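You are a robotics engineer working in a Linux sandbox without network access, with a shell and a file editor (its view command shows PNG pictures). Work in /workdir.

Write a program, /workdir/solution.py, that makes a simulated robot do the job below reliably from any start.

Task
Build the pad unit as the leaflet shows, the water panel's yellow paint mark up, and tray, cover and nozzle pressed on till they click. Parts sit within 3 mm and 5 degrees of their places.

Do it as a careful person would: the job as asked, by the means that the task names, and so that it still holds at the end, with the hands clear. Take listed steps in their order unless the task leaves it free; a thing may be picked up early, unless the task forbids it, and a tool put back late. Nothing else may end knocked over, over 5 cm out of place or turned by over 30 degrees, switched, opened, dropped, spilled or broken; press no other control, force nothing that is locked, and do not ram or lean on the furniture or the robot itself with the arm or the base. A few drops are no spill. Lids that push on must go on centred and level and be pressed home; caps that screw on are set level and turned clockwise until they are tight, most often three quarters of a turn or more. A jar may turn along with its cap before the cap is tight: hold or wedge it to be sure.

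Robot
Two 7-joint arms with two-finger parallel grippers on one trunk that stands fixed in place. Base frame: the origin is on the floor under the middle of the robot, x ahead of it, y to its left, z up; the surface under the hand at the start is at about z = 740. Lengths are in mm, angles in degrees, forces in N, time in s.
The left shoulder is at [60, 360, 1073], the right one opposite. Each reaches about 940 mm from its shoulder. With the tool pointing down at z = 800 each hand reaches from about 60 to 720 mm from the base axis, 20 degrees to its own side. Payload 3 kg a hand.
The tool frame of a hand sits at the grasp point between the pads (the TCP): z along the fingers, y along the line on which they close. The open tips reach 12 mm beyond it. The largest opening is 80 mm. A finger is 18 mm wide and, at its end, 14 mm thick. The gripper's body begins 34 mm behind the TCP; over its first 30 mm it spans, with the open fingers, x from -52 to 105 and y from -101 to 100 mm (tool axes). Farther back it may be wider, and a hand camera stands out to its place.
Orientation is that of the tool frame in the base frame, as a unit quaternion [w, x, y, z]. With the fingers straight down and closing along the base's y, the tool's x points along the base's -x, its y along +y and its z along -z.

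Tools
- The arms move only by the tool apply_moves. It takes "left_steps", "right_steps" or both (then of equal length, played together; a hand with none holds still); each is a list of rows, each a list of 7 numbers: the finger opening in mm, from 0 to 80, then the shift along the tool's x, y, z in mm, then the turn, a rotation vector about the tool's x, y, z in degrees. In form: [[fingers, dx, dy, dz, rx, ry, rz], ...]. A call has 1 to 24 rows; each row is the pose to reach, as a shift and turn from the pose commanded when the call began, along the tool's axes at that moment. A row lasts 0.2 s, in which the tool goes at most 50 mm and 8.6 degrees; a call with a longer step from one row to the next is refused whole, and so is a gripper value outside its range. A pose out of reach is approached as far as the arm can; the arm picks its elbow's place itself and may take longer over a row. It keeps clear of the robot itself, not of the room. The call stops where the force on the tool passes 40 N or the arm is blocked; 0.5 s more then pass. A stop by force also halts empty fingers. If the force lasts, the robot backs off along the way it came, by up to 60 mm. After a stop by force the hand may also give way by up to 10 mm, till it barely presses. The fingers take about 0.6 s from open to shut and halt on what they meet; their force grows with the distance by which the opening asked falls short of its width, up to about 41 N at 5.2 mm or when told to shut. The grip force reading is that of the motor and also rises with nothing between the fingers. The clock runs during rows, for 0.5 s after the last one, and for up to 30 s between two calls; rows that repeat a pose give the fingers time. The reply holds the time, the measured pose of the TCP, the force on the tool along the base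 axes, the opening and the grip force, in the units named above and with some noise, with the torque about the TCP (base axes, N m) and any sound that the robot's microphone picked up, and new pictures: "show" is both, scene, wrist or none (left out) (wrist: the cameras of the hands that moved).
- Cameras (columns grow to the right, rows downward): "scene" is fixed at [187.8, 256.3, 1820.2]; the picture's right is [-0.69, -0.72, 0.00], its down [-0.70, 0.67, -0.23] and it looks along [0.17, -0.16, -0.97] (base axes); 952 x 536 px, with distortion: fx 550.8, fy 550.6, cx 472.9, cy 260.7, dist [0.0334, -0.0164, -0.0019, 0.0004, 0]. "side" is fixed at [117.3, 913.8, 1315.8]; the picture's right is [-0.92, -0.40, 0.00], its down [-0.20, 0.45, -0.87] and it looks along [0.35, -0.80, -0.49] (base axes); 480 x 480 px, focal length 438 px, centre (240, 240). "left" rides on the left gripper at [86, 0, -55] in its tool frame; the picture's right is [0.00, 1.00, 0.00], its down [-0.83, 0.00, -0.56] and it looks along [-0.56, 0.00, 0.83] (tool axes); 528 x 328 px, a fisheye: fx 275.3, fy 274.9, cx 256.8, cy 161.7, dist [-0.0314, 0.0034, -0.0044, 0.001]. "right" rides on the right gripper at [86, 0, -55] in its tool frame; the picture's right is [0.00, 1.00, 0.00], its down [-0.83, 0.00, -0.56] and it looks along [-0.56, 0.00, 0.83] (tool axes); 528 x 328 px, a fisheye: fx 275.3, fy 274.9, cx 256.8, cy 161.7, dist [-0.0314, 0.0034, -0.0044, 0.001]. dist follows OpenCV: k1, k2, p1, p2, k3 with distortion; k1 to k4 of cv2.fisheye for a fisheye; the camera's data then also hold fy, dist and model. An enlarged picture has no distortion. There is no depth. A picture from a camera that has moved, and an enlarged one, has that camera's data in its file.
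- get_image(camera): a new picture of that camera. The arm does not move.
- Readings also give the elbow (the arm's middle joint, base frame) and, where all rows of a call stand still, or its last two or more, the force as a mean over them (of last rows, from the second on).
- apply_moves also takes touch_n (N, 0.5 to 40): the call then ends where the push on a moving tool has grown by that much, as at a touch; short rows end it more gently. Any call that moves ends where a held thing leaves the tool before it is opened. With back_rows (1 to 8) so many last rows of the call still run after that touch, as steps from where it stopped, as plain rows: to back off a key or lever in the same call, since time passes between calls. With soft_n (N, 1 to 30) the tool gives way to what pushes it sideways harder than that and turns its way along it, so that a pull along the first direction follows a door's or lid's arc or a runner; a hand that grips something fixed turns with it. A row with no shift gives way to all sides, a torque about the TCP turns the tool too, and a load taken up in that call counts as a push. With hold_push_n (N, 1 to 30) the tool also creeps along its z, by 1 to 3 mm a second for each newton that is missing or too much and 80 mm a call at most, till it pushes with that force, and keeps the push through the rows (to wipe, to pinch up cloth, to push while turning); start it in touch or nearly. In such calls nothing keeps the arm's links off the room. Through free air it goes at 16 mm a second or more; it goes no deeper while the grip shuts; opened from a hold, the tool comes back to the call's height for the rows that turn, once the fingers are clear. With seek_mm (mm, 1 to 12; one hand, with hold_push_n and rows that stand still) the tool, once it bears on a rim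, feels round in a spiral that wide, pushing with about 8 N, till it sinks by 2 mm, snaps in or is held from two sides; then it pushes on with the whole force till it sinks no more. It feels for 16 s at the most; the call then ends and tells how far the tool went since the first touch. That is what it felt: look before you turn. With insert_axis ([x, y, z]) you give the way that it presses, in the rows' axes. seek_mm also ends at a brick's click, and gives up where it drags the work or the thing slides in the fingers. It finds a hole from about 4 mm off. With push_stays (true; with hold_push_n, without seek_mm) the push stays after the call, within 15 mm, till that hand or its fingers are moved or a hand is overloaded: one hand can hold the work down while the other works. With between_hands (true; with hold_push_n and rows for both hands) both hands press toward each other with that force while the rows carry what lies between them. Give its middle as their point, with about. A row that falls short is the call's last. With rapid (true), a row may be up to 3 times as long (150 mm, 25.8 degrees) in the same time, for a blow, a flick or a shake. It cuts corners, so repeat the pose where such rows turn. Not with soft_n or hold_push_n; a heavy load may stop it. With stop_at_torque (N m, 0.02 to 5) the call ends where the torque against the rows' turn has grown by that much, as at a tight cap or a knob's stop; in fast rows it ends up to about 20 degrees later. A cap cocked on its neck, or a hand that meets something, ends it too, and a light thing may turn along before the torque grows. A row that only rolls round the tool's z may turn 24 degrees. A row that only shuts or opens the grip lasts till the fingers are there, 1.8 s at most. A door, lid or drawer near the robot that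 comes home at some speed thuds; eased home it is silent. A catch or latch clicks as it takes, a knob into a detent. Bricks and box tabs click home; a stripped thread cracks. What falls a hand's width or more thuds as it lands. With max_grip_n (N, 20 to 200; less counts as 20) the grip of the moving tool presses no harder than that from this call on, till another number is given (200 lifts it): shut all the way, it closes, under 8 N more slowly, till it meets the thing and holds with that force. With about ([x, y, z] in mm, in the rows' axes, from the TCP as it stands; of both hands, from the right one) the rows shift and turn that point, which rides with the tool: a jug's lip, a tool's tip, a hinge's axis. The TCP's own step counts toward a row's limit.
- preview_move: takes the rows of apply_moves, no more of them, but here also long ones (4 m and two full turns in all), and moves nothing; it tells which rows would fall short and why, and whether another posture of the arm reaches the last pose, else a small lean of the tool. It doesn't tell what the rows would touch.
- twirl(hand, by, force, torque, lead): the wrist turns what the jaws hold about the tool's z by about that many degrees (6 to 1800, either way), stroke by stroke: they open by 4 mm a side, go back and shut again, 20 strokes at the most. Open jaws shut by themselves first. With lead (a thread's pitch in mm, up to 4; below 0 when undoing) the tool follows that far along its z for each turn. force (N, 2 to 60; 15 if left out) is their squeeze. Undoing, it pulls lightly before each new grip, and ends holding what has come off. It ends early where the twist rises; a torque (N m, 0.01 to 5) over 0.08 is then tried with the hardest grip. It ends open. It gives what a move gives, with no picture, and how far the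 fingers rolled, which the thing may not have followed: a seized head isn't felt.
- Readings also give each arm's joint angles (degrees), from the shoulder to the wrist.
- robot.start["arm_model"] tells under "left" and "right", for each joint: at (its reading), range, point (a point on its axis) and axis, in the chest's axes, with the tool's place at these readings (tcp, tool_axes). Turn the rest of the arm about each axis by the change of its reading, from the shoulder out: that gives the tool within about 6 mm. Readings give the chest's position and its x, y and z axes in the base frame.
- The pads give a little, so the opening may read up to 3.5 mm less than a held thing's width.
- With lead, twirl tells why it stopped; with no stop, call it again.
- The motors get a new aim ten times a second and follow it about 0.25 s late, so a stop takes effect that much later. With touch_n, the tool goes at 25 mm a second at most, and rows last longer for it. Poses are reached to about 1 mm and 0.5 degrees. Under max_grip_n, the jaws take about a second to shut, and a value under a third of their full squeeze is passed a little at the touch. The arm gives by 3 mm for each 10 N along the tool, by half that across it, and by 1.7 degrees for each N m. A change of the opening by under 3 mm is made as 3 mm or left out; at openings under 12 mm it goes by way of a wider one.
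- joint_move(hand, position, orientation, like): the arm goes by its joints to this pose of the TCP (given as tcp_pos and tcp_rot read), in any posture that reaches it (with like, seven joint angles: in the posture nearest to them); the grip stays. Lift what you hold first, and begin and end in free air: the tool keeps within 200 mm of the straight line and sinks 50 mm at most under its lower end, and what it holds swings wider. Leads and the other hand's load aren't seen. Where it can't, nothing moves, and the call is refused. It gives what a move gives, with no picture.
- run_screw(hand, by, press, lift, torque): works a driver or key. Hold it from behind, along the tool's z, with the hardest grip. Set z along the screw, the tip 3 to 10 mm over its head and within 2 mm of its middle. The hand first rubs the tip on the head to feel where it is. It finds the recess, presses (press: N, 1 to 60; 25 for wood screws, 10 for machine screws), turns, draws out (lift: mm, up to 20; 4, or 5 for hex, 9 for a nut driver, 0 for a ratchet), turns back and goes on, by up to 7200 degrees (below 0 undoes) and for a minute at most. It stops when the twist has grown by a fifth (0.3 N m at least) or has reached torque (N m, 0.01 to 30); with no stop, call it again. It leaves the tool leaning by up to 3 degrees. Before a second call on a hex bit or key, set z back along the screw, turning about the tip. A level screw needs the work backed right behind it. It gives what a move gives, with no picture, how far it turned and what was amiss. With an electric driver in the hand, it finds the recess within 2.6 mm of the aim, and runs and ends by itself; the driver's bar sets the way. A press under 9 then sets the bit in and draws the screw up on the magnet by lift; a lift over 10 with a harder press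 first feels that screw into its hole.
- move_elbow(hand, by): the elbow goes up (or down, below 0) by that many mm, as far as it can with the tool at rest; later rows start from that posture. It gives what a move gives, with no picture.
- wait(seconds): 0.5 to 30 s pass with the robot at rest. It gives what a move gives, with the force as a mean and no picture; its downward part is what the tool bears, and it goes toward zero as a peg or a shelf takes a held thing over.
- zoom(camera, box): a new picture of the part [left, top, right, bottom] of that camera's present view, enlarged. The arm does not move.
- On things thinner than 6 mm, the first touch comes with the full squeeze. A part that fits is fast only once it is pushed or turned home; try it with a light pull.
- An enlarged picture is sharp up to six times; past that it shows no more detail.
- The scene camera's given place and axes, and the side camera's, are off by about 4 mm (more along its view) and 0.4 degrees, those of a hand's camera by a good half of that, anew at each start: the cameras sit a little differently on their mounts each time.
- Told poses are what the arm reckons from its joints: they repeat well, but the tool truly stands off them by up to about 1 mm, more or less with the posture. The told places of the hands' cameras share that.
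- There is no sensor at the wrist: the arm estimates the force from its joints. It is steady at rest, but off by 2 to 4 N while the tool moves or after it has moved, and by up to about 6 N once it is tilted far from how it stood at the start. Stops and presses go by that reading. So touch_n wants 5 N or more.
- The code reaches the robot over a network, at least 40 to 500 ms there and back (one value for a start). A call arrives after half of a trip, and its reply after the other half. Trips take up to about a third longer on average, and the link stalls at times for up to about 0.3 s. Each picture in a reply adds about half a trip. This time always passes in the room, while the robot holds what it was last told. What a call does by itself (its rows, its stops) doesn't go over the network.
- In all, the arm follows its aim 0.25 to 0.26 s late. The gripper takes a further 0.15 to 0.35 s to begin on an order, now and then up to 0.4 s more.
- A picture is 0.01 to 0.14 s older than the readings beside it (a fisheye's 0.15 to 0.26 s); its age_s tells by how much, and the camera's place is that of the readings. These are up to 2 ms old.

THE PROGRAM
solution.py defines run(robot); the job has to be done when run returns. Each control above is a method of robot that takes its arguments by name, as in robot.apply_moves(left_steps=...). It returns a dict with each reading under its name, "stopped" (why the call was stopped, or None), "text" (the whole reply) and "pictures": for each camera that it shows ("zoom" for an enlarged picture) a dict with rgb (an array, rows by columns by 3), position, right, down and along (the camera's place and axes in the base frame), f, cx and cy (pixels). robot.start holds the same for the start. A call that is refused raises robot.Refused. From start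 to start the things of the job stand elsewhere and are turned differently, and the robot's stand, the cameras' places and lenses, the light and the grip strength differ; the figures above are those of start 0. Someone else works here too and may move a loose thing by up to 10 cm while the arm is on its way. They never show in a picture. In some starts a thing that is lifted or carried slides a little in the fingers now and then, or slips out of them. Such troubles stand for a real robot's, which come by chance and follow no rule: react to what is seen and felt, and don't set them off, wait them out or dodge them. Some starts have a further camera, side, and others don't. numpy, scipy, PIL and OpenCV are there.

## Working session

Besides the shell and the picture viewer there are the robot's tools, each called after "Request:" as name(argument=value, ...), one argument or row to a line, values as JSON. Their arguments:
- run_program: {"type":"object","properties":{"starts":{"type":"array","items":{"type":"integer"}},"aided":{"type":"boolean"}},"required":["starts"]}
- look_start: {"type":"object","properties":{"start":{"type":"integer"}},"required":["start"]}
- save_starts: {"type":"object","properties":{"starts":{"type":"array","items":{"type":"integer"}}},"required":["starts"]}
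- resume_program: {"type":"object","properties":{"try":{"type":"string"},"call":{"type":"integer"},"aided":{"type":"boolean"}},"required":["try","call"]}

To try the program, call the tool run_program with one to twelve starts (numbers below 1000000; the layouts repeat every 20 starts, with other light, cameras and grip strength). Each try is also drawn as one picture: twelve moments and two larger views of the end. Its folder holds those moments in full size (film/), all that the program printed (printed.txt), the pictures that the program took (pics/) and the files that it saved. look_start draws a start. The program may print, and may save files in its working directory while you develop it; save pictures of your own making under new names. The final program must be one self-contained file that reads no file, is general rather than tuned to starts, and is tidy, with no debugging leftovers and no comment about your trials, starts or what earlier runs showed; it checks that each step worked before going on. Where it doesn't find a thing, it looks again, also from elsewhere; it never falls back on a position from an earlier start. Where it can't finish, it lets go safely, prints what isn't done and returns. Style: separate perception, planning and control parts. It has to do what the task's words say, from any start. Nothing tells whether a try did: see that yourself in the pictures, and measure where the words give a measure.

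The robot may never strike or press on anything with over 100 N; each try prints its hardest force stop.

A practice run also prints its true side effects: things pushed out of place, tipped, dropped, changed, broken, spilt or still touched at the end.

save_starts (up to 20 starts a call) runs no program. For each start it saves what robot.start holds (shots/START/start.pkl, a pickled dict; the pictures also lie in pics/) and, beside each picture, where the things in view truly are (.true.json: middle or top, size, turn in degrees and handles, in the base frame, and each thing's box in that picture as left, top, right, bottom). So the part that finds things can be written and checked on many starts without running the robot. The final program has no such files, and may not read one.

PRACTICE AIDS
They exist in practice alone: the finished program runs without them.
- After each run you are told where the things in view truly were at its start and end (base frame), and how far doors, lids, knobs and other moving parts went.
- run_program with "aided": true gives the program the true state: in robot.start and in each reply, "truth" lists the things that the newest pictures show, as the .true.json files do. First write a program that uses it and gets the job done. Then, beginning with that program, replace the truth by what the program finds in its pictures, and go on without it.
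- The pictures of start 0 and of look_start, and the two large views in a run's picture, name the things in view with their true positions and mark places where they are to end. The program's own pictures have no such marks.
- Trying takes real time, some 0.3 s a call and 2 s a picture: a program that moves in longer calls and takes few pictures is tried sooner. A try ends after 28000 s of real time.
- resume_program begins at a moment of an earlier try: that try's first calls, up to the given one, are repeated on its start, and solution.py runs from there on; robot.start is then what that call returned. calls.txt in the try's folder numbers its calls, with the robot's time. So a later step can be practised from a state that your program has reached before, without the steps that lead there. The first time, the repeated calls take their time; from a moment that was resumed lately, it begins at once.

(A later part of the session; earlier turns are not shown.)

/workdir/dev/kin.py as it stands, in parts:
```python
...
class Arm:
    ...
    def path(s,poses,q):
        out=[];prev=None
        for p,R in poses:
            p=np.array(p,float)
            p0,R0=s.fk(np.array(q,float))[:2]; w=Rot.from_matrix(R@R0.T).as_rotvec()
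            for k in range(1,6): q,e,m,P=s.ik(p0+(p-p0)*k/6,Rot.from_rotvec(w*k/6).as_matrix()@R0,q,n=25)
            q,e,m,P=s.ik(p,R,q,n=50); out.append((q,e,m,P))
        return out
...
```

```bash
cd /workdir && cat src/70_job.py
```

```text
# ==================================================================================================
# The job
# ==================================================================================================

ATTEMPTS = 10         # at each part
GRIP_TRIES = 3        # at putting a part in, before it is put back and gripped anew
MOST_KNOCKS = 3       # after which the job is given up
AWKWARD = 11.0        # the cost of a plan from which on the part is first moved to a better place
TOUCH, PRESS = 8.0, 30.0
CAMERAS = (*SIDES, "scene")
MISHAPS = (Trouble, ValueError, LookupError)      # the last two come of a picture with too little in it


class Job:
    def __init__(self, robot):
        self.world = World()
        self.link = Link(robot, self.world)
        self.hands = [Hand(self.link, self.world, name) for name in SIDES]
        self.planner = Planner(self.world, self.hands)
        self.eyes = Eyes(self.link, self.world, self.hands)
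        self.plan = None         # by which the part in hand was picked up
        self.source = None       # where it lay
        self.errand = False      # it was picked up only to be laid down another way
        self.failures = 0        # at putting it in with this grip
        self.corrections = 0     # how often it has been taken up again to set it better
        self.dropped = False
        self.knocks = 0

    @property
    def holder(self):
        return next((hand for hand in self.hands if hand.load), None)

    # ---- Moving about ----

    def go(self, hand, posture):
        """Takes an arm to a posture, by another route if the robot does not follow the first."""
        snags = []
        with suppress(Refusal):
            while len(snags) < 3:
                snag = hand.follow(self.planner.route(hand, posture, snags))
                if snag is None:
                    return
                snags.append(snag)
        self.planner.unreached.append((hand, posture))
        raise Refusal(f"the {hand.name} arm found no way to where it was sent")

    def travel(self, hand, tool, near=None):
        """Takes the hand through free air to a tool pose, in a posture near the given one."""
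        q, margin = self.planner.postures(hand.arm, tool[None]) if near is None else hand.arm.solve(tool[None], near)
        if margin[0] < 0:
            raise Trouble(f"the {hand.name} hand cannot reach there")
        if np.greater(apart(hand.pose, tool), (4, 3)).any() or np.abs(hand.joints - q[0]).max() > 30:
            self.go(hand, q[0])

    def travel_to_any(self, hand, postures):
        """Takes the hand to the first of these postures that it can get to. Tells whether it did."""
        for q in postures[:4]:
            with suppress(Refusal):
                self.go(hand, q)
                return True
        return False

    def withdraw(self, hand):
        target = self.planner.way_out(hand)
        if target is not None:
            hand.line(target)

    def park(self, hand):
        self.travel(hand, shift(400, 540 * hand.side, 1200) @ DOWN)
        hand.set_fingers(80)

    def park_both(self):
        """Parks the hands, the one that is farther over on its own side first."""
        for hand in sorted(self.hands, key=lambda hand: -hand.side * hand.pose[1, 3]):
            self.park(hand)

    # ---- Finding the parts ----

    def lookouts(self):
        """Yields cameras that look at the board: the scene camera, then a hand's from place after place."""
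        self.park_both()
        yield "scene"
        for x, y in ((-60, -200), (-60, 200), (60, -300), (60, 300), (-100, 0), (120, 0)):
            spot = apply(self.world.board if BASE in self.world else shift(500, 0, BOARD_TOP), (x, y, 0))
            hand = self.hands[int(spot[1] < 0)]
            self.park(self.planner.other(hand))
            views = self.planner.viewpoints(hand, spot, (330, 400, 480), (65, 85), lambda view: view[2, 2] * 20)
            if self.travel_to_any(hand, views):
                yield hand.name

    def get_ready(self):
        for hand in self.hands:
            hand.line(shift(z=max(0, 1150 - hand.aim[2, 3])) @ hand.aim, 0.5)
        self.park_both()
        self.eyes.start_afresh()
        for camera in filter(self.eyes.find_base, self.lookouts()):
            self.park_both()
            self.eyes.survey("scene", ORDER)
            if self.eyes.register() or camera != "scene":
                self.eyes.look_behind_board()
                return
            self.eyes.start_afresh()
        raise Trouble("the base was not found")

    def search(self, wanted):
        """Looks for all loose parts, and goes on looking for those whose place is not known."""
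        missing = [part for part in ORDER if part not in self.world.mounted]
        for camera in self.lookouts():
            self.eyes.survey(camera, missing)
            missing = [part for part in missing if part not in self.world]
            if not missing:
                break
        if wanted in missing:
            raise Trouble(f"the {wanted.name} was not found")

    # ---- Picking up and putting down ----

    def stays_put(self, hand, part, tolerance):
        """Looks at a part that the hand is about to grasp. Tells whether it is where it was, as far as can be seen."""
        before = self.world[part]
        if len(self.eyes.in_sight(hand.name, part)) < 8:
            log('out of sight')  #D
            return True
        if self.eyes.survey(hand.name, [part]):
            self.eyes.disbelieve(part)
            raise Trouble(f"the {part.name} is no longer where it was")
        if len(self.planner.equal_turns(part)) > 8:
            self.world.local[part] = inv(self.world[BASE]) @ pose(self.world[part][:3, 3], before[:3, :3])
        corners = part.solids.corners
        moved = np.linalg.norm(apply(self.world[part], corners) - apply(before, corners), axis=1).max()
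        log('moved by %.1f' % moved)  #D
        return moved < tolerance

    def approach(self, hand, tool, opening):
        hand.set_fingers(opening)
        hand.line(tool @ shift(z=-45))
        if hand.feel([tool], TOUCH) and hand.feel([tool], 1.5 * TOUCH):
            raise Trouble("the fingers met something on the way to a part")

    def get_to(self, part, plan):
        """Brings the open fingers to a part. Leaves it, and tells so, if it has been moved meanwhile."""
        hand = plan.hand
        stance, opening = plan.grasp.stance(True)
        self.planner.tried.append(self.world[part] @ stance)
        self.park(self.planner.other(hand))
        hand.set_fingers(80)
        self.travel(hand, self.world[part] @ stance @ shift(z=-BACK_OFF), plan.pick)
        if not self.stays_put(hand, part, 8):
            return False
        self.approach(hand, self.world[part] @ stance, opening)
        if not self.stays_put(hand, part, 4):
            self.withdraw(hand)
            return False
        hand.line(self.world[part] @ stance)
        return True

    def lay_hold(self, part, plan):
        """Grips a part. Tells whether it was still there."""
        if not self.get_to(part, plan):
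            return False
        self.plan, self.failures, self.dropped, self.errand = plan, 0, False, False
        plan.hand.grip(part, plan.grasp)
        return True

    def pick(self, part, plan, errand=False):
        """Picks a part up from the board. Tells whether it was still there to be picked."""
        hand = plan.hand
        if not self.lay_hold(part, plan):
            return False
        self.source, self.errand = self.world[part], errand
        hand.line(shift(z=10) @ hand.aim)
        hand.line(hand.aim @ shift(z=10 - BACK_OFF))
        self.check_hold(hand)
        self.eyes.inspect([hand.name], part, hand.grasp.slip, hand.pose)
        return True

    def check_hold(self, hand):
        """The nozzle's barrel is held near the fingertips. If they close further, it is sliding out."""
        if hand.load is NOZZLE and hand.grasp.exact and hand.width < hand.grip_width - 0.6:
            self.failures = GRIP_TRIES
            raise Trouble("the nozzle has slid to the fingertips")

    def let_go(self, hand):
        hand.release()
        hand.line(hand.aim @ shift(z=-BACK_OFF))

    def put_down(self, hand, place, near=None):
        part = hand.load
        self.travel(hand, shift(z=SET_DOWN) @ place @ inv(hand.held), near)
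        self.eyes.inspect([hand.name], part, hand.grasp.slip, hand.pose)
        hand.feel([shift(z=12) @ place @ inv(hand.held)], 2 * TOUCH)
        hand.feel([shift(z=-20) @ hand.aim], 6, 2)
        self.let_go(hand)
        self.world.suppose(part, place, flat(2, 2) + REST_ERROR)

    def pass_on(self, hand, plan):
        """Lets the other hand take the load."""
        part = hand.load
        dev_plan('second', part, plan)  #D
        if not plan:
            raise Trouble(f"the {part.name} cannot be handed over")
        plan.hand.set_fingers(80)
        self.travel(plan.hand, self.world[part] @ plan.grasp.tool @ shift(z=-BACK_OFF), plan.pick)
        self.watch(hand)
        self.approach(plan.hand, self.world[part] @ plan.grasp.tool, plan.grasp.opening)
        plan.hand.grip(part, plan.grasp)
        self.let_go(hand)

    def find_anew(self, part):
        self.world.forget(part)
        self.search(part)

    def make_room(self, part):
        """Slides a part that cannot be got at to where it has more room."""
        plan = part.rim and self.planner.slide(part)
        dev_plan('slide', part, plan or None)  #D
        if not plan:
            self.eyes.disbelieve(part)
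            raise Trouble(f"there is no room to grasp the {part.name}")
        hand = plan.hand
        if self.get_to(part, plan):
            if hand.feel([shift(z=-45) @ hand.aim], TOUCH, 2):
                path = [between(pose(), plan.target, share) @ hand.aim for share in np.linspace(0, 1, MAX_ROWS) ** 1.5]
                hand.play(path, hold_push_n=0.75 * TOUCH, touch_n=3 * TOUCH)
            hand.line(shift(z=BACK_OFF) @ hand.aim)
            self.find_anew(part)

    def tip_upright(self, part, plan):
        """Tips a part that lies on its side back upright."""
        if self.get_to(part, plan):
            plan.hand.feel([step @ plan.hand.aim for step in righting(part, self.world[part])[1]], 1.5 * TOUCH)
            plan.hand.line(shift(z=BACK_OFF) @ plan.hand.aim)
            self.find_anew(part)

    def turn_over(self, part, plan):
        """Passes a part that lies upside down from one hand to the other, and sets it down upright."""
        places = self.planner.free_places(part)
        if self.pick(part, plan, errand=True):
            hand, helper = plan.hand, self.planner.other(plan.hand)
            place, posture = self.planner.meeting(hand)
            self.travel(hand, place @ inv(hand.held), posture)
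            onward = self.planner.transfer(part, part.grasps, [helper], places, SET_DOWN)
            self.pass_on(hand, onward)
            self.source = onward.target
            self.park(hand)
            self.put_down(helper, onward.target, onward.place)
            self.find_anew(part)

    def set_upright(self, part):
        """Does the next thing toward setting a fallen part upright."""
        plan = self.planner.handling(part, self.world[part])
        dev_plan('upright', part, plan)  #D
        if not plan:
            self.make_room(part)
        elif self.world[part][2, 2] < 0:
            self.turn_over(part, plan)
        else:
            self.tip_upright(part, plan)

    def take(self, part):
        """Picks a part up in a grasp that serves to mount it, after moving it to a better place if need be."""
        moves = 0
        for _ in range(7):
            if part.rim and not part.lies_as_usual(self.world[part]):
                self.set_upright(part)
                continue
            plan, aside = self.planner.transfer(part, part.grasps, self.hands, *self.planner.seats(part)), None
            dev_plan('plan', part, plan)  #D
            if part.spare_grasps and (not plan or (plan.cost > AWKWARD and not moves)):
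                places = self.planner.free_places(part)
                aside = self.planner.transfer(part, part.spare_grasps, self.hands, places, SET_DOWN)
                dev_plan('aside', part, aside)  #D
            if aside and (not plan or aside.cost < plan.cost - 1):
                if self.pick(part, aside, errand=True):
                    self.put_down(aside.hand, aside.target, aside.place)
                    self.stays_put(aside.hand, part, 0)
                    moves += 1
            elif not plan:
                self.make_room(part)
            elif self.pick(part, plan):
                return
        raise Trouble(f"the {part.name} could not be picked up")

    # ---- Mounting ----

    def holding(self, hand, height, deviation=pose()):
        """The tool's pose that holds the load at this height over its seat."""
        part = hand.load
        seat = nearest_turn(part, self.world.seat(part), self.world[part] if hand.grasp.second else self.plan.target)
        return shift(z=height) @ seat @ deviation @ inv(hand.held)

    def post_watch(self, hand, height):
        """Takes the other hand to where its camera best shows how the load, at this height, stands to the unit."""
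        part, helper = hand.load, self.planner.other(hand)
        now = self.world.feet_offsets(part)[:, 2].mean()
        down = shift(z=-min(now, 200))
        swept = hand.solids().at(down) + hand.solids().at(shift(*-BACK_OFF * hand.pose[:3, 2]) @ down)
        mouth = apply(self.world.seat(part), (0, 0, part.depth + part.foot[2]))
        doubt = self.eyes.judge_of_views(hand, helper, now - height)
        helper.set_fingers(80)
        views = self.planner.viewpoints(helper, mouth, np.array([150, 210, 290]) + 0.7 * part.foot[1], (8, 28, 48, 65),
                                        lambda view: 12 * doubt(view), swept)
        self.travel_to_any(helper, views)

    def watch(self, hand):
        """Looks at how the load stands to the unit."""
        if not self.eyes.inspect(CAMERAS, hand.load, hand.grasp.slip, hand.pose):
            raise Trouble(f"the {hand.load.name} cannot be seen in the {hand.name} hand")
        dev_state(self, hand.load)  #D

    def line_up(self, hand, height):
        """Lowers the load to this height over its seat, and sees to it that it is in line there."""
        for _ in range(3):
            now = max(self.world.feet_offsets(hand.load)[:, 2].mean(), height)
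            if hand.feel([self.holding(hand, now), self.holding(hand, height)], TOUCH):
                raise Trouble(f"the {hand.load.name} met something on its way down")
            self.watch(hand)
            if np.less(apart(hand.aim, self.holding(hand, height)), (2, 1)).all():
                return
        raise Trouble(f"the {hand.load.name} could not be lined up")

    def thread(self, hand):
        """Enters a load that is held by one end, and sees to it that both ends have gone in."""
        part = hand.load
        path = [self.holding(hand, part.depth, step) for step in threading(part, hand.grasp)]
        if hand.feel(path, TOUCH):
            raise Trouble(f"the {part.name} met something as it went in")
        self.watch(hand)
        if self.world.feet_offsets(part)[:, 2].max() > part.depth - 7:
            raise Trouble(f"an end of the {part.name} has not gone in")

    def hand_over(self, hand):
        """Lets the other hand take the load, which stands in the unit, by its upper edge."""
        part, helper = hand.load, self.planner.other(hand)
        self.line_up(hand, HAND_OVER)
        plan = self.planner.reach(part, self.world[part], part.second_grasps, [helper], shift(z=-HAND_OVER))
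        self.pass_on(hand, plan)

    def is_down(self, part):
        """Tells whether a part is on its seat, or so near it that it only needs pressing home."""
        limit = min(12 if part.clicks else 7, part.depth - 3)
        return self.link.clicked or self.world.feet_offsets(part)[:, 2].max() < limit

    def lower(self, hand):
        """Lowers the load onto its seat, and presses it home if it is to click."""
        part = hand.load
        now = self.world.feet_offsets(part)[:, 2].mean()
        self.link.clicked = False
        hand.feel([self.holding(hand, now)] * 2 + [self.holding(hand, -9)], TOUCH, 2)
        log('down', np.round(self.world.feet_offsets(part).mean(0), 1), self.link.clicked, hand._reading('wrist_force'))  #D
        if part.clicks and not self.link.clicked and self.is_down(part):
            hand.feel([shift(z=-30) @ hand.aim], PRESS, 1.26)
            log('press', np.round(self.world.feet_offsets(part).mean(0), 1), self.link.clicked, hand._reading('wrist_force'))  #D
        if not self.link.clicked:
            self.watch(hand)
        if not self.is_down(part):
            raise Trouble(f"the {part.name} has not gone down to its seat")

    def insert(self):
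        """Takes the part in hand into the unit and lets go of it there."""
        hand = self.holder
        part = hand.load
        if not hand.grasp.second:
            self.travel(hand, self.holding(hand, part.depth + HOVER), self.plan.place)
            self.check_hold(hand)
            self.eyes.inspect([hand.name], part, hand.grasp.slip, hand.pose)
            self.post_watch(hand, part.depth + 5)
            self.watch(hand)
            self.line_up(hand, part.depth + 5)
            if part is NOZZLE and self.failures < 2 and abs(self.eyes.gauge_roll(hand.name)) > 4:
                raise Trouble("the nozzle has rolled in the fingers")
            if abs(hand.grasp.tool[1, 3]) > 100:
                self.thread(hand)
            elif part.depth > 30:
                self.line_up(hand, part.depth - 15)
            if part.second_grasps:
                self.hand_over(hand)
                hand = self.holder
        if hand.grasp.second:
            self.post_watch(hand, 15)
            self.watch(hand)
            self.line_up(hand, 15)
        self.lower(hand)
        self.let_go(hand)

    def look_over(self, part):
        """Looks at a part that has been left in the unit, if need be from elsewhere. Tells whether it is there."""
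        needed, motion = (GOOD_SUPPORT, spread((4, 4, 10), 3)) if self.dropped else (LEAST_SUPPORT, spread(1.2, 0.5))
        for hand in (None, *self.hands):
            if hand:
                self.park(self.planner.other(hand))
                middle = part.solids.at(self.world[part]).middle[:3, 3]
                views = self.planner.viewpoints(hand, middle, (250, 350), (28, 48, 65), lambda view: 5 * view[2, 2])
                self.travel_to_any(hand, views)
            if self.eyes.inspect(CAMERAS, part, motion, self.world[part]) >= needed or self.link.clicked:
                return True
        return False

    def gauge_panel(self):
        """Looks at the panel from straight above its middle, since from there its ragged ends mislead alike."""
        seat = self.world.seat(PANEL)
        top = apply(seat, (0, 0, -PANEL.foot[2]))
        for hand in sorted(self.hands, key=lambda hand: np.linalg.norm(hand.pose[:3, 3] - top)):
            self.park(self.planner.other(hand))
            hand.set_fingers(80)
            views = self.planner.viewpoints(hand, top, (230,), (89,), lambda view: 8 * abs(view[:3, 0] @ seat[:3, 0]))
            if self.travel_to_any(hand, views) and self.eyes.gauge_panel(hand.name):
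                return

    def sits_well(self, part):
        if part is PANEL and self.is_down(part):
            self.gauge_panel()
        log('miss', part.name, '%.1f' % self.world.miss(part))  #D
        return self.is_down(part) and self.world.miss(part) < part.tolerance + 0.5 * self.corrections

    def press_home(self, part):
        """Presses on a part with the fingertips."""
        plan = self.planner.reach(part, self.world[part], part.pushes, self.hands)
        dev_plan('push', part, plan)  #D
        if plan:
            hand, tool = plan.hand, self.world[part] @ plan.grasp.tool
            self.park(self.planner.other(hand))
            self.travel(hand, tool @ shift(z=-BACK_OFF), plan.pick)
            hand.set_fingers(plan.grasp.opening)
            hand.line(shift(z=15) @ tool)
            hand.feel([shift(z=-25) @ tool], PRESS + 5, 1.1)
            log('pushed', np.round(twist(inv(tool) @ hand.pose), 1), self.link.clicked, hand._reading('wrist_force'))  #D
            hand.line(shift(z=BACK_OFF / 2) @ tool)

    def take_again(self, part):
        """Lays hold of a part that stands in the unit."""
        self.corrections += 1
        plan = self.planner.reach(part, self.world[part], part.second_grasps or part.grasps, self.hands)
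        dev_plan('again', part, plan)  #D
        if plan:
            self.lay_hold(part, replace(plan, target=self.world[part], place=plan.pick))

    def mount(self, part):
        """Does what is still to be done for a part to sit in its place."""
        if not self.holder and not self.world.over_seat(part):
            self.search(part)
            self.take(part)
        if self.holder:
            self.insert()
        if not self.look_over(part):
            self.world.forget(part)
            raise Trouble(f"the {part.name} is not in the unit")
        dev_state(self, part, 'FINAL', self.link.clicked)  #D
        if part.clicks and not self.link.clicked and self.is_down(part):
            self.press_home(part)
        if not (self.link.clicked if part.clicks else self.sits_well(part)):
            self.take_again(part)
            raise Trouble(f"the {part.name} did not {'click' if part.clicks else 'sit well'}")
        self.world.note_mounted(part)

    # ---- Getting over trouble ----

    def get_clear(self):
        """Takes the hands away from what they are near, and a load out of the unit."""
        if self.holder and self.link.clicked and self.world.over_seat(self.holder.load):
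            self.let_go(self.holder)
        holder = self.holder
        for hand in self.hands:
            if hand is not holder:
                self.withdraw(hand)
        if holder and self.world.over_seat(holder.load):
            with suppress(Refusal):
                self.park(self.planner.other(holder))
            height = 25 if holder.grasp.second else holder.load.depth + HOVER
            rise = height - self.world.feet_offsets(holder.load)[:, 2].min()
            holder.line(shift(z=max(0, rise)) @ holder.aim, 0.15)
        elif holder:
            self.withdraw(holder)

    def put_back(self):
        """Sets down what a hand holds: where it came from, or in the unit if it already stands there."""
        hand = self.holder
        if hand and hand.grasp.second:
            hand.feel([shift(z=-2 * HAND_OVER) @ hand.aim], TOUCH, 2)
            self.let_go(hand)
        elif hand:
            self.park(self.planner.other(hand))
            self.put_down(hand, self.source)

    def recover(self, trouble):
        self.get_clear()
        if isinstance(trouble, Slip) and not self.holder:
            self.dropped = True
            self.park_both()
            if self.world.over_seat(trouble.part):
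                self.world.suppose(trouble.part, self.world.nearest_seat(trouble.part), looseness(trouble.part))
            else:
                self.world.forget(trouble.part)
        if isinstance(trouble, Knock) and BASE in self.world and not self.eyes.locate("scene", BASE):
            self.eyes.find_base("scene")
        self.failures += 1
        if self.failures == 2 and self.holder:
            self.world.loosen([BASE], flat(3, 0.5), self.world[BASE])
        if self.failures >= GRIP_TRIES or self.errand:
            self.put_back()

    def persist(self, step, *arguments):
        """Does a step, and after any trouble gets the hands clear and does it again."""
        trouble = None
        for _ in range(ATTEMPTS):
            try:
                if trouble:
                    self.recover(trouble)
                return step(*arguments)
            except MISHAPS as new_trouble:
                if not isinstance(new_trouble, Trouble): traceback.print_exc(file=LOG)  #D
                trouble = new_trouble
                print(f"Trouble: {trouble}.")
                log('TROUBLE', trouble)  #D
                self.knocks += isinstance(trouble, Knock)
                if self.knocks >= MOST_KNOCKS:
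                    break
        raise trouble

    def run(self):
        try:
            self.persist(self.get_ready)
            for part in ORDER:
                self.corrections, self.link.clicked = 0, False
                self.persist(self.mount, part)
        except MISHAPS:
            print("Not mounted:", ", ".join(part.name for part in ORDER if part not in self.world.mounted))
            for step in (self.get_clear, self.put_back):
                with suppress(*MISHAPS):
                    step()
        else:
            print("The pad unit is built.")
        with suppress(*MISHAPS):
            self.persist(self.park_both)


def run(robot):
    Job(robot).run()
```

```bash
cd /workdir && cat dev/lastpics.py; ls runs/063_start196/pics | grep png | tr '\n' ' ' | cut -c1-6000
```

```text
import sys,glob,os
from PIL import Image, ImageDraw
run,a,b=sys.argv[1],int(sys.argv[2]),int(sys.argv[3]); S=int(sys.argv[4]) if len(sys.argv)>4 else 240; C=int(sys.argv[5]) if len(sys.argv)>5 else 7
calls=[l.split() for l in open(f'runs/{run}/calls.txt') if l.split()[-1]=='zoom']
fs=sorted(glob.glob(f'runs/{run}/pics/*_zoom.png'),key=lambda f:int(os.path.basename(f).split('_')[0]))
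items=list(zip(calls[-len(fs):],fs))[a:b or None]
W=Image.new('RGB',(S*C,S*((len(items)+C-1)//C)))
for i,(c,f) in enumerate(items):
    im=Image.open(f).convert('RGB'); im.thumbnail((S-2,S-2)); ImageDraw.Draw(im).text((4,4),f'c{c[0]} {c[1]}s',fill=(255,0,0)); W.paste(im,((i%C)*S,(i//C)*S))
W.save('v/m.png')
000_left.png 000_right.png 000_scene.png 000_side.png 007_zoom.png 008_zoom.png 009_zoom.png 010_zoom.png 012_zoom.png 013_zoom.png 014_zoom.png 015_zoom.png 016_zoom.png 017_zoom.png 019_zoom.png 020_zoom.png 021_zoom.png 022_zoom.png 023_zoom.png 024_zoom.png 025_zoom.png 026_zoom.png 031_zoom.png 032_zoom.png 034_zoom.png 035_zoom.png 041_zoom.png 042_zoom.png 044_zoom.png 049_zoom.png 055_zoom.png 063_zoom.png 068_zoom.png 069_zoom.png 070_zoom.png 074_zoom.png 075_zoom.png 079_zoom.png 084_zoom.png 085_zoom.png 092_zoom.png 093_zoom.png 094_zoom.png 095_zoom.png 096_zoom.png 102_zoom.png 109_zoom.png 116_zoom.png 123_zoom.png 128_zoom.png 129_zoom.png 130_zoom.png 131_zoom.png 132_zoom.png 136_zoom.png 137_zoom.png 138_zoom.png 139_zoom.png 140_zoom.png 147_zoom.png 148_zoom.png 149_zoom.png 150_zoom.png 151_zoom.png 156_zoom.png 157_zoom.png 158_zoom.png 159_zoom.png 160_zoom.png 165_zoom.png 166_zoom.png 167_zoom.png 168_zoom.png 169_zoom.png 170_zoom.png 171_zoom.png 181_zoom.png 182_zoom.png 183_zoom.png 184_zoom.png 190_zoom.png 196_zoom.png 202_zoom.png 209_zoom.png 215_zoom.png 216_zoom.png 217_zoom.png 218_zoom.png 219_zoom.png 220_zoom.png 223_zoom.png 224_zoom.png 225_zoom.png 226_zoom.png 227_zoom.png 228_zoom.png 234_zoom.png 235_zoom.png 236_zoom.png 237_zoom.png 238_zoom.png 239_zoom.png 244_zoom.png 245_zoom.png 246_zoom.png 247_zoom.png 248_zoom.png 252_zoom.png 253_zoom.png 254_zoom.png 271_zoom.png 272_zoom.png 273_zoom.png 274_zoom.png 275_zoom.png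 280_zoom.png 281_zoom.png 282_zoom.png 283_zoom.png 284_zoom.png 287_zoom.png 288_zoom.png 289_zoom.png 290_zoom.png 291_zoom.png 295_zoom.png 296_zoom.png 297_zoom.png 299_zoom.png 300_zoom.png 301_zoom.png 311_zoom.png 312_zoom.png 313_zoom.png 318_zoom.png 319_zoom.png 320_zoom.png 325_zoom.png 329_zoom.png 336_zoom.png 341_zoom.png 344_zoom.png 345_zoom.png 346_zoom.png 347_zoom.png 348_zoom.png 352_zoom.png 353_zoom.png 354_zoom.png 355_zoom.png 358_zoom.png 359_zoom.png 360_zoom.png 367_zoom.png 368_zoom.png 369_zoom.png 370_zoom.png 371_zoom.png 372_zoom.png 377_zoom.png 378_zoom.png 382_zoom.png 388_zoom.png 389_zoom.png 390_zoom.png 395_zoom.png 400_zoom.png 407_zoom.png 415_zoom.png 416_zoom.png 421_zoom.png 422_zoom.png 429_zoom.png 430_zoom.png 433_zoom.png 438_zoom.png 445_zoom.png 448_zoom.png 454_zoom.png 458_zoom.png 464_zoom.png 470_zoom.png 475_zoom.png 476_zoom.png 477_zoom.png 481_zoom.png 482_zoom.png 483_zoom.png 484_zoom.png 485_zoom.png 489_zoom.png 490_zoom.png 491_zoom.png 492_zoom.png 493_zoom.png 494_zoom.png 500_zoom.png 501_zoom.png 502_zoom.png 503_zoom.png 504_zoom.png 505_zoom.png 512_zoom.png 518_zoom.png 527_zoom.png 532_zoom.png 539_zoom.png 544_zoom.png 549_zoom.png 563_zoom.png 568_zoom.png 574_zoom.png 579_zoom.png 585_zoom.png 586_zoom.png 587_zoom.png 588_zoom.png 589_zoom.png 595_zoom.png 596_zoom.png 597_zoom.png 598_zoom.png 599_zoom.png 603_zoom.png 604_zoom.png 605_zoom.png 606_zoom.png 607_zoom.png 611_zoom.png 616_zoom.png 623_zoom.png 628_zoom.png 633_zoom.png 634_zoom.png 635_zoom.png 636_zoom.png 637_zoom.png 643_zoom.png 644_zoom.png 645_zoom.png 646_zoom.png 647_zoom.png 652_zoom.png 653_zoom.png 654_zoom.png 655_zoom.png 656_zoom.png 660_zoom.png 665_zoom.png 671_zoom.png 676_zoom.png 681_zoom.png 682_zoom.png 684_zoom.png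 685_zoom.png 686_zoom.png 692_zoom.png 693_zoom.png 694_zoom.png 695_zoom.png 696_zoom.png 701_zoom.png 702_zoom.png 703_zoom.png 704_zoom.png 705_zoom.png 709_zoom.png 714_zoom.png 720_zoom.png 726_zoom.png 731_zoom.png 732_zoom.png 733_zoom.png 734_zoom.png 735_zoom.png 741_zoom.png 742_zoom.png 743_zoom.png 744_zoom.png 745_zoom.png 749_zoom.png 750_zoom.png 751_zoom.png 752_zoom.png 753_zoom.png 757_zoom.png 762_zoom.png 769_zoom.png 774_zoom.png 779_zoom.png 780_zoom.png 781_zoom.png 782_zoom.png 783_zoom.png 789_zoom.png 790_zoom.png 791_zoom.png 792_zoom.png 793_zoom.png 797_zoom.png 798_zoom.png 799_zoom.png 800_zoom.png 801_zoom.png 806_zoom.png 811_zoom.png 817_zoom.png 822_zoom.png 827_zoom.png 828_zoom.png 829_zoom.png 830_zoom.png 831_zoom.png 837_zoom.png 838_zoom.png 839_zoom.png 840_zoom.png 841_zoom.png 846_zoom.png 847_zoom.png 849_zoom.png 850_zoom.png 851_zoom.png 855_zoom.png 860_zoom.png 866_zoom.png 871_zoom.png 876_zoom.png 877_zoom.png 878_zoom.png 879_zoom.png 880_zoom.png 885_zoom.png 886_zoom.png 887_zoom.png 888_zoom.png 889_zoom.png 895_zoom.png 896_zoom.png 897_zoom.png 898_zoom.png 899_zoom.png 903_zoom.png 908_zoom.png 914_zoom.png 919_zoom.png 924_zoom.png 925_zoom.png 926_zoom.png 927_zoom.png 928_zoom.png 933_zoom.png 934_zoom.png 935_zoom.png 936_zoom.png 937_zoom.png 941_zoom.png 942_zoom.png 943_zoom.png 945_zoom.png 946_zoom.png 950_zoom.png 955_zoom.png 961_zoom.png 966_zoom.png 971_zoom.png 972_zoom.png 973_zoom.png 974_zoom.png 975_zoom.png 981_zoom.png 982_zoom.png 983_zoom.png 984_zoom.png 985_zoom.png 989_zoom.png 990_zoom.png 991_zoom.png 992_zoom.png 994_zoom.png 
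```

```bash
cd /workdir && python - <<'E'
import glob,os,json
import numpy as np
run='063_start196'
calls=[l.split() for l in open(f'runs/{run}/calls.txt') if l.split()[-1]=='zoom']
fs=sorted(glob.glob(f'runs/{run}/pics/*_zoom.png'),key=lambda f:int(os.path.basename(f).split('_')[0]))
print(len(calls),len(fs))
for i,(c,f) in enumerate(zip(calls[-len(fs):],fs)):
    if 455<float(c[1])<600:
        j=json.load(open(f.replace('.png','.json')))
        print(i,c[0],c[1],os.path.basename(f),np.round(j['position']),np.round(j['along'],2))
E
awk 'NR>=335 && NR<=398' runs/063_start196/calls.txt | cut -c1-160 | paste - - - -
```

```text
376 376
158 345 455.2 388_zoom.png [370. 407. 831.] [ 0.56 -0.   -0.83]
159 346 455.7 389_zoom.png [370. 407. 831.] [ 0.56 -0.   -0.83]
160 347 456.5 390_zoom.png [370. 407. 831.] [ 0.56 -0.   -0.83]
161 352 463.8 395_zoom.png [386. 495. 911.] [ 0.54 -0.15 -0.83]
162 357 472.2 400_zoom.png [386. 495. 832.] [ 0.54 -0.15 -0.83]
163 363 481.2 407_zoom.png [386. 495. 911.] [ 0.54 -0.15 -0.83]
164 371 494.8 415_zoom.png [  49.  457. 2128.] [ 0.29 -0.26 -0.92]
165 372 495.2 416_zoom.png [  49.  457. 2128.] [ 0.29 -0.26 -0.92]
166 377 502.9 421_zoom.png [ 356.  -45. 1080.] [-0.02  0.04 -1.  ]
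167 378 503.8 422_zoom.png [ 356.  -45. 1080.] [-0.02  0.04 -1.  ]
168 384 513.2 429_zoom.png [ 397.  340. 1080.] [ 0.05  0.02 -1.  ]
169 385 514.1 430_zoom.png [ 397.  340. 1080.] [ 0.05  0.02 -1.  ]
170 388 522.1 433_zoom.png [478. 298. 910.] [ 0.54  0.16 -0.83]
171 393 530.3 438_zoom.png [478. 297. 831.] [ 0.54  0.16 -0.83]
172 399 539.2 445_zoom.png [478. 296. 911.] [ 0.54  0.16 -0.83]
173 402 542.6 448_zoom.png [429. 386. 890.] [ 0.54  0.16 -0.83]
174 408 553.8 454_zoom.png [430. 386. 910.] [ 0.54  0.16 -0.83]
175 412 559.2 458_zoom.png [436. 451. 910.] [ 0.5  -0.27 -0.83]
176 417 567.5 464_zoom.png [436. 451. 831.] [ 0.5  -0.27 -0.83]
177 423 576.9 470_zoom.png [436. 451. 911.] [ 0.5  -0.27 -0.83]
178 428 583.6 475_zoom.png [ 430.  145. 1205.] [ 0.4  -0.4  -0.83]
179 429 583.8 476_zoom.png [ 430.  145. 1205.] [ 0.4  -0.4  -0.83]
180 430 584.0 477_zoom.png [ 430.  145. 1205.] [ 0.4  -0.4  -0.83]
181 434 590.6 481_zoom.png [ 430.  146. 1205.] [ 0.4  -0.4  -0.83]
182 435 590.8 482_zoom.png [ 430.  146. 1205.] [ 0.4  -0.4  -0.83]
183 436 591.1 483_zoom.png [ 526. -112. 1198.] [-0.02  0.89 -0.46]
184 437 591.3 484_zoom.png [ 526. -112. 1198.] [-0.02  0.89 -0.46]
185 438 591.6 485_zoom.png [  49.  457. 2128.] [ 0.29 -0.26 -0.92]
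186 441 597.2 489_zoom.png [ 433.  149. 1175.] [ 0.37 -0.42 -0.83]
187 442 597.4 490_zoom.png [ 433.  149. 1175.] [ 0.37 -0.42 -0.83]
188 443 597.6 491_zoom.png [ 433.  149. 1175.] [ 0.37 -0.42 -0.83]
189 444 597.9 492_zoom.png [ 526. -112. 1198.] [-0.02  0.89 -0.46]
190 445 598.1 493_zoom.png [ 526. -112. 1198.] [-0.02  0.89 -0.46]
191 446 598.4 494_zoom.png [  49.  457. 2128.] [ 0.29 -0.26 -0.92]
335 441.6 s zoom	336 442.0 s zoom	337 444.1 s joint_move	338 445.7 s joint_move
339 446.9 s wait	340 447.0 s zoom	341 449.0 s apply_moves	342 450.8 s apply_moves
343 453.9 s apply_moves	344 455.0 s wait	345 455.2 s zoom	346 455.7 s zoom
347 456.5 s zoom	348 459.1 s apply_moves	349 461.1 s apply_moves	350 462.5 s joint_move
351 463.6 s wait	352 463.8 s zoom	353 466.0 s apply_moves	354 467.9 s apply_moves
355 470.9 s apply_moves	356 472.1 s wait	357 472.2 s zoom	358 473.9 s apply_moves
359 475.8 s apply_moves	360 477.3 s apply_moves	361 479.9 s apply_moves	362 481.1 s wait
363 481.2 s zoom	364 483.4 s joint_move	365 485.1 s joint_move	366 486.9 s apply_moves
367 489.4 s apply_moves	368 491.6 s joint_move	369 493.4 s apply_moves	370 494.6 s wait
371 494.8 s zoom	372 495.2 s zoom	373 498.1 s joint_move	374 500.1 s joint_move
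375 501.6 s joint_move	376 502.8 s wait	377 502.9 s zoom	378 503.8 s zoom
379 505.9 s joint_move	380 507.9 s joint_move	381 509.9 s joint_move	382 511.9 s joint_move
383 513.1 s wait	384 513.2 s zoom	385 514.1 s zoom	386 520.8 s joint_move
387 521.9 s wait	388 522.1 s zoom	389 524.0 s apply_moves	390 525.9 s apply_moves
391 529.0 s apply_moves	392 530.2 s wait	393 530.3 s zoom	394 532.0 s apply_moves
395 534.0 s apply_moves	396 535.5 s apply_moves	397 537.9 s apply_moves	398 539.1 s wait
```

```bash
cd /workdir && python - <<'E'
import glob,os,json
import numpy as np
run='063_start196'
calls=[l.split() for l in open(f'runs/{run}/calls.txt') if l.split()[-1]=='zoom']
fs=sorted(glob.glob(f'runs/{run}/pics/*_zoom.png'),key=lambda f:int(os.path.basename(f).split('_')[0]))
for i,(c,f) in enumerate(zip(calls[-len(fs):],fs)):
    if 600<float(c[1])<800:
        j=json.load(open(f.replace('.png','.json')))
        print(i,c[0],c[1],os.path.basename(f),np.round(j['position']),np.round(j['along'],2))
E
awk 'NR>=518 && NR<=580' runs/063_start196/calls.txt | cut -c1-160 | paste - - - -; python dev/lastpics.py 063_start196 197 218 240 7
```

```text
192 452 612.2 500_zoom.png [ 432.  148. 1241.] [ 0.37 -0.42 -0.83]
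193 453 612.4 501_zoom.png [ 432.  148. 1241.] [ 0.37 -0.42 -0.83]
194 454 612.7 502_zoom.png [ 432.  148. 1241.] [ 0.37 -0.42 -0.83]
195 455 612.9 503_zoom.png [ 526. -112. 1198.] [-0.02  0.89 -0.46]
196 456 613.2 504_zoom.png [ 526. -112. 1198.] [-0.02  0.89 -0.46]
197 457 613.4 505_zoom.png [  49.  457. 2128.] [ 0.29 -0.26 -0.92]
198 464 625.0 512_zoom.png [  49.  457. 2128.] [ 0.29 -0.26 -0.92]
199 469 637.6 518_zoom.png [ 450. -261.  900.] [ 0.06  0.56 -0.83]
200 478 652.8 527_zoom.png [ 450. -262.  900.] [ 0.06  0.56 -0.83]
201 483 659.4 532_zoom.png [363. 147. 880.] [-0.35  0.43 -0.83]
202 489 671.0 539_zoom.png [362. 147. 900.] [-0.35  0.43 -0.83]
203 494 677.9 544_zoom.png [403. 252. 900.] [-0.51 -0.23 -0.83]
204 499 686.2 549_zoom.png [403. 252. 820.] [-0.51 -0.23 -0.83]
205 512 709.6 563_zoom.png [  49.  457. 2128.] [ 0.29 -0.26 -0.92]
206 517 717.4 568_zoom.png [ 356.  -45. 1081.] [-0.03  0.05 -1.  ]
207 523 727.2 574_zoom.png [ 398.  340. 1080.] [ 0.05  0.02 -1.  ]
208 528 735.4 579_zoom.png [ 483. -129. 1230.] [-0.    0.05 -1.  ]
209 533 744.0 585_zoom.png [ 507.  401. 1150.] [ 0.03 -0.05 -1.  ]
210 534 744.7 586_zoom.png [ 507.  401. 1150.] [ 0.03 -0.05 -1.  ]
211 535 745.1 587_zoom.png [ 507.  401. 1150.] [ 0.03 -0.05 -1.  ]
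212 536 745.6 588_zoom.png [ 507.  401. 1150.] [ 0.03 -0.05 -1.  ]
213 537 746.2 589_zoom.png [ 507.  401. 1150.] [ 0.03 -0.05 -1.  ]
214 543 754.7 595_zoom.png [ 325.  102. 1081.] [-0.01 -0.05 -1.  ]
215 544 755.5 596_zoom.png [ 325.  102. 1081.] [-0.01 -0.05 -1.  ]
216 545 755.7 597_zoom.png [ 325.  102. 1081.] [-0.01 -0.05 -1.  ]
217 546 756.0 598_zoom.png [ 325.  102. 1081.] [-0.01 -0.05 -1.  ]
218 547 756.4 599_zoom.png [ 325.  102. 1081.] [-0.01 -0.05 -1.  ]
219 551 761.1 603_zoom.png [ 518.  104. 1230.] [-0.04 -0.03 -1.  ]
220 552 761.8 604_zoom.png [ 518.  104. 1230.] [-0.04 -0.03 -1.  ]
221 553 762.3 605_zoom.png [ 518.  104. 1230.] [-0.04 -0.03 -1.  ]
222 554 762.8 606_zoom.png [ 518.  104. 1230.] [-0.04 -0.03 -1.  ]
223 555 763.4 607_zoom.png [ 518.  104. 1230.] [-0.04 -0.03 -1.  ]
224 559 768.9 611_zoom.png [  49.  457. 2128.] [ 0.29 -0.26 -0.92]
225 564 776.8 616_zoom.png [ 356.  -45. 1080.] [-0.02  0.04 -1.  ]
226 570 786.8 623_zoom.png [ 397.  340. 1080.] [ 0.05  0.02 -1.  ]
227 575 794.6 628_zoom.png [ 484. -129. 1230.] [-0.01  0.05 -1.  ]
518 719.9 s joint_move	519 722.0 s joint_move	520 724.0 s joint_move	521 725.9 s joint_move
522 727.1 s wait	523 727.2 s zoom	524 729.8 s joint_move	525 732.0 s joint_move
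526 734.1 s joint_move	527 735.2 s wait	528 735.4 s zoom	529 738.0 s joint_move
530 739.8 s joint_move	531 742.6 s joint_move	532 743.8 s wait	533 744.0 s zoom
534 744.7 s zoom	535 745.1 s zoom	536 745.6 s zoom	537 746.2 s zoom
538 749.0 s joint_move	539 750.4 s joint_move	540 751.7 s joint_move	541 753.4 s joint_move
542 754.5 s wait	543 754.7 s zoom	544 755.5 s zoom	545 755.7 s zoom
546 756.0 s zoom	547 756.4 s zoom	548 758.4 s joint_move	549 759.8 s joint_move
550 760.9 s wait	551 761.1 s zoom	552 761.8 s zoom	553 762.3 s zoom
554 762.8 s zoom	555 763.4 s zoom	556 765.6 s joint_move	557 767.5 s joint_move
558 768.7 s wait	559 768.9 s zoom	560 771.8 s joint_move	561 773.8 s joint_move
562 775.5 s joint_move	563 776.6 s wait	564 776.8 s zoom	565 779.4 s joint_move
566 781.4 s joint_move	567 783.5 s joint_move	568 785.5 s joint_move	569 786.6 s wait
570 786.8 s zoom	571 789.4 s joint_move	572 791.4 s joint_move	573 793.3 s joint_move
574 794.5 s wait	575 794.6 s zoom	576 797.2 s joint_move	577 799.1 s joint_move
578 802.0 s joint_move	579 803.1 s wait	580 803.3 s zoom	
```

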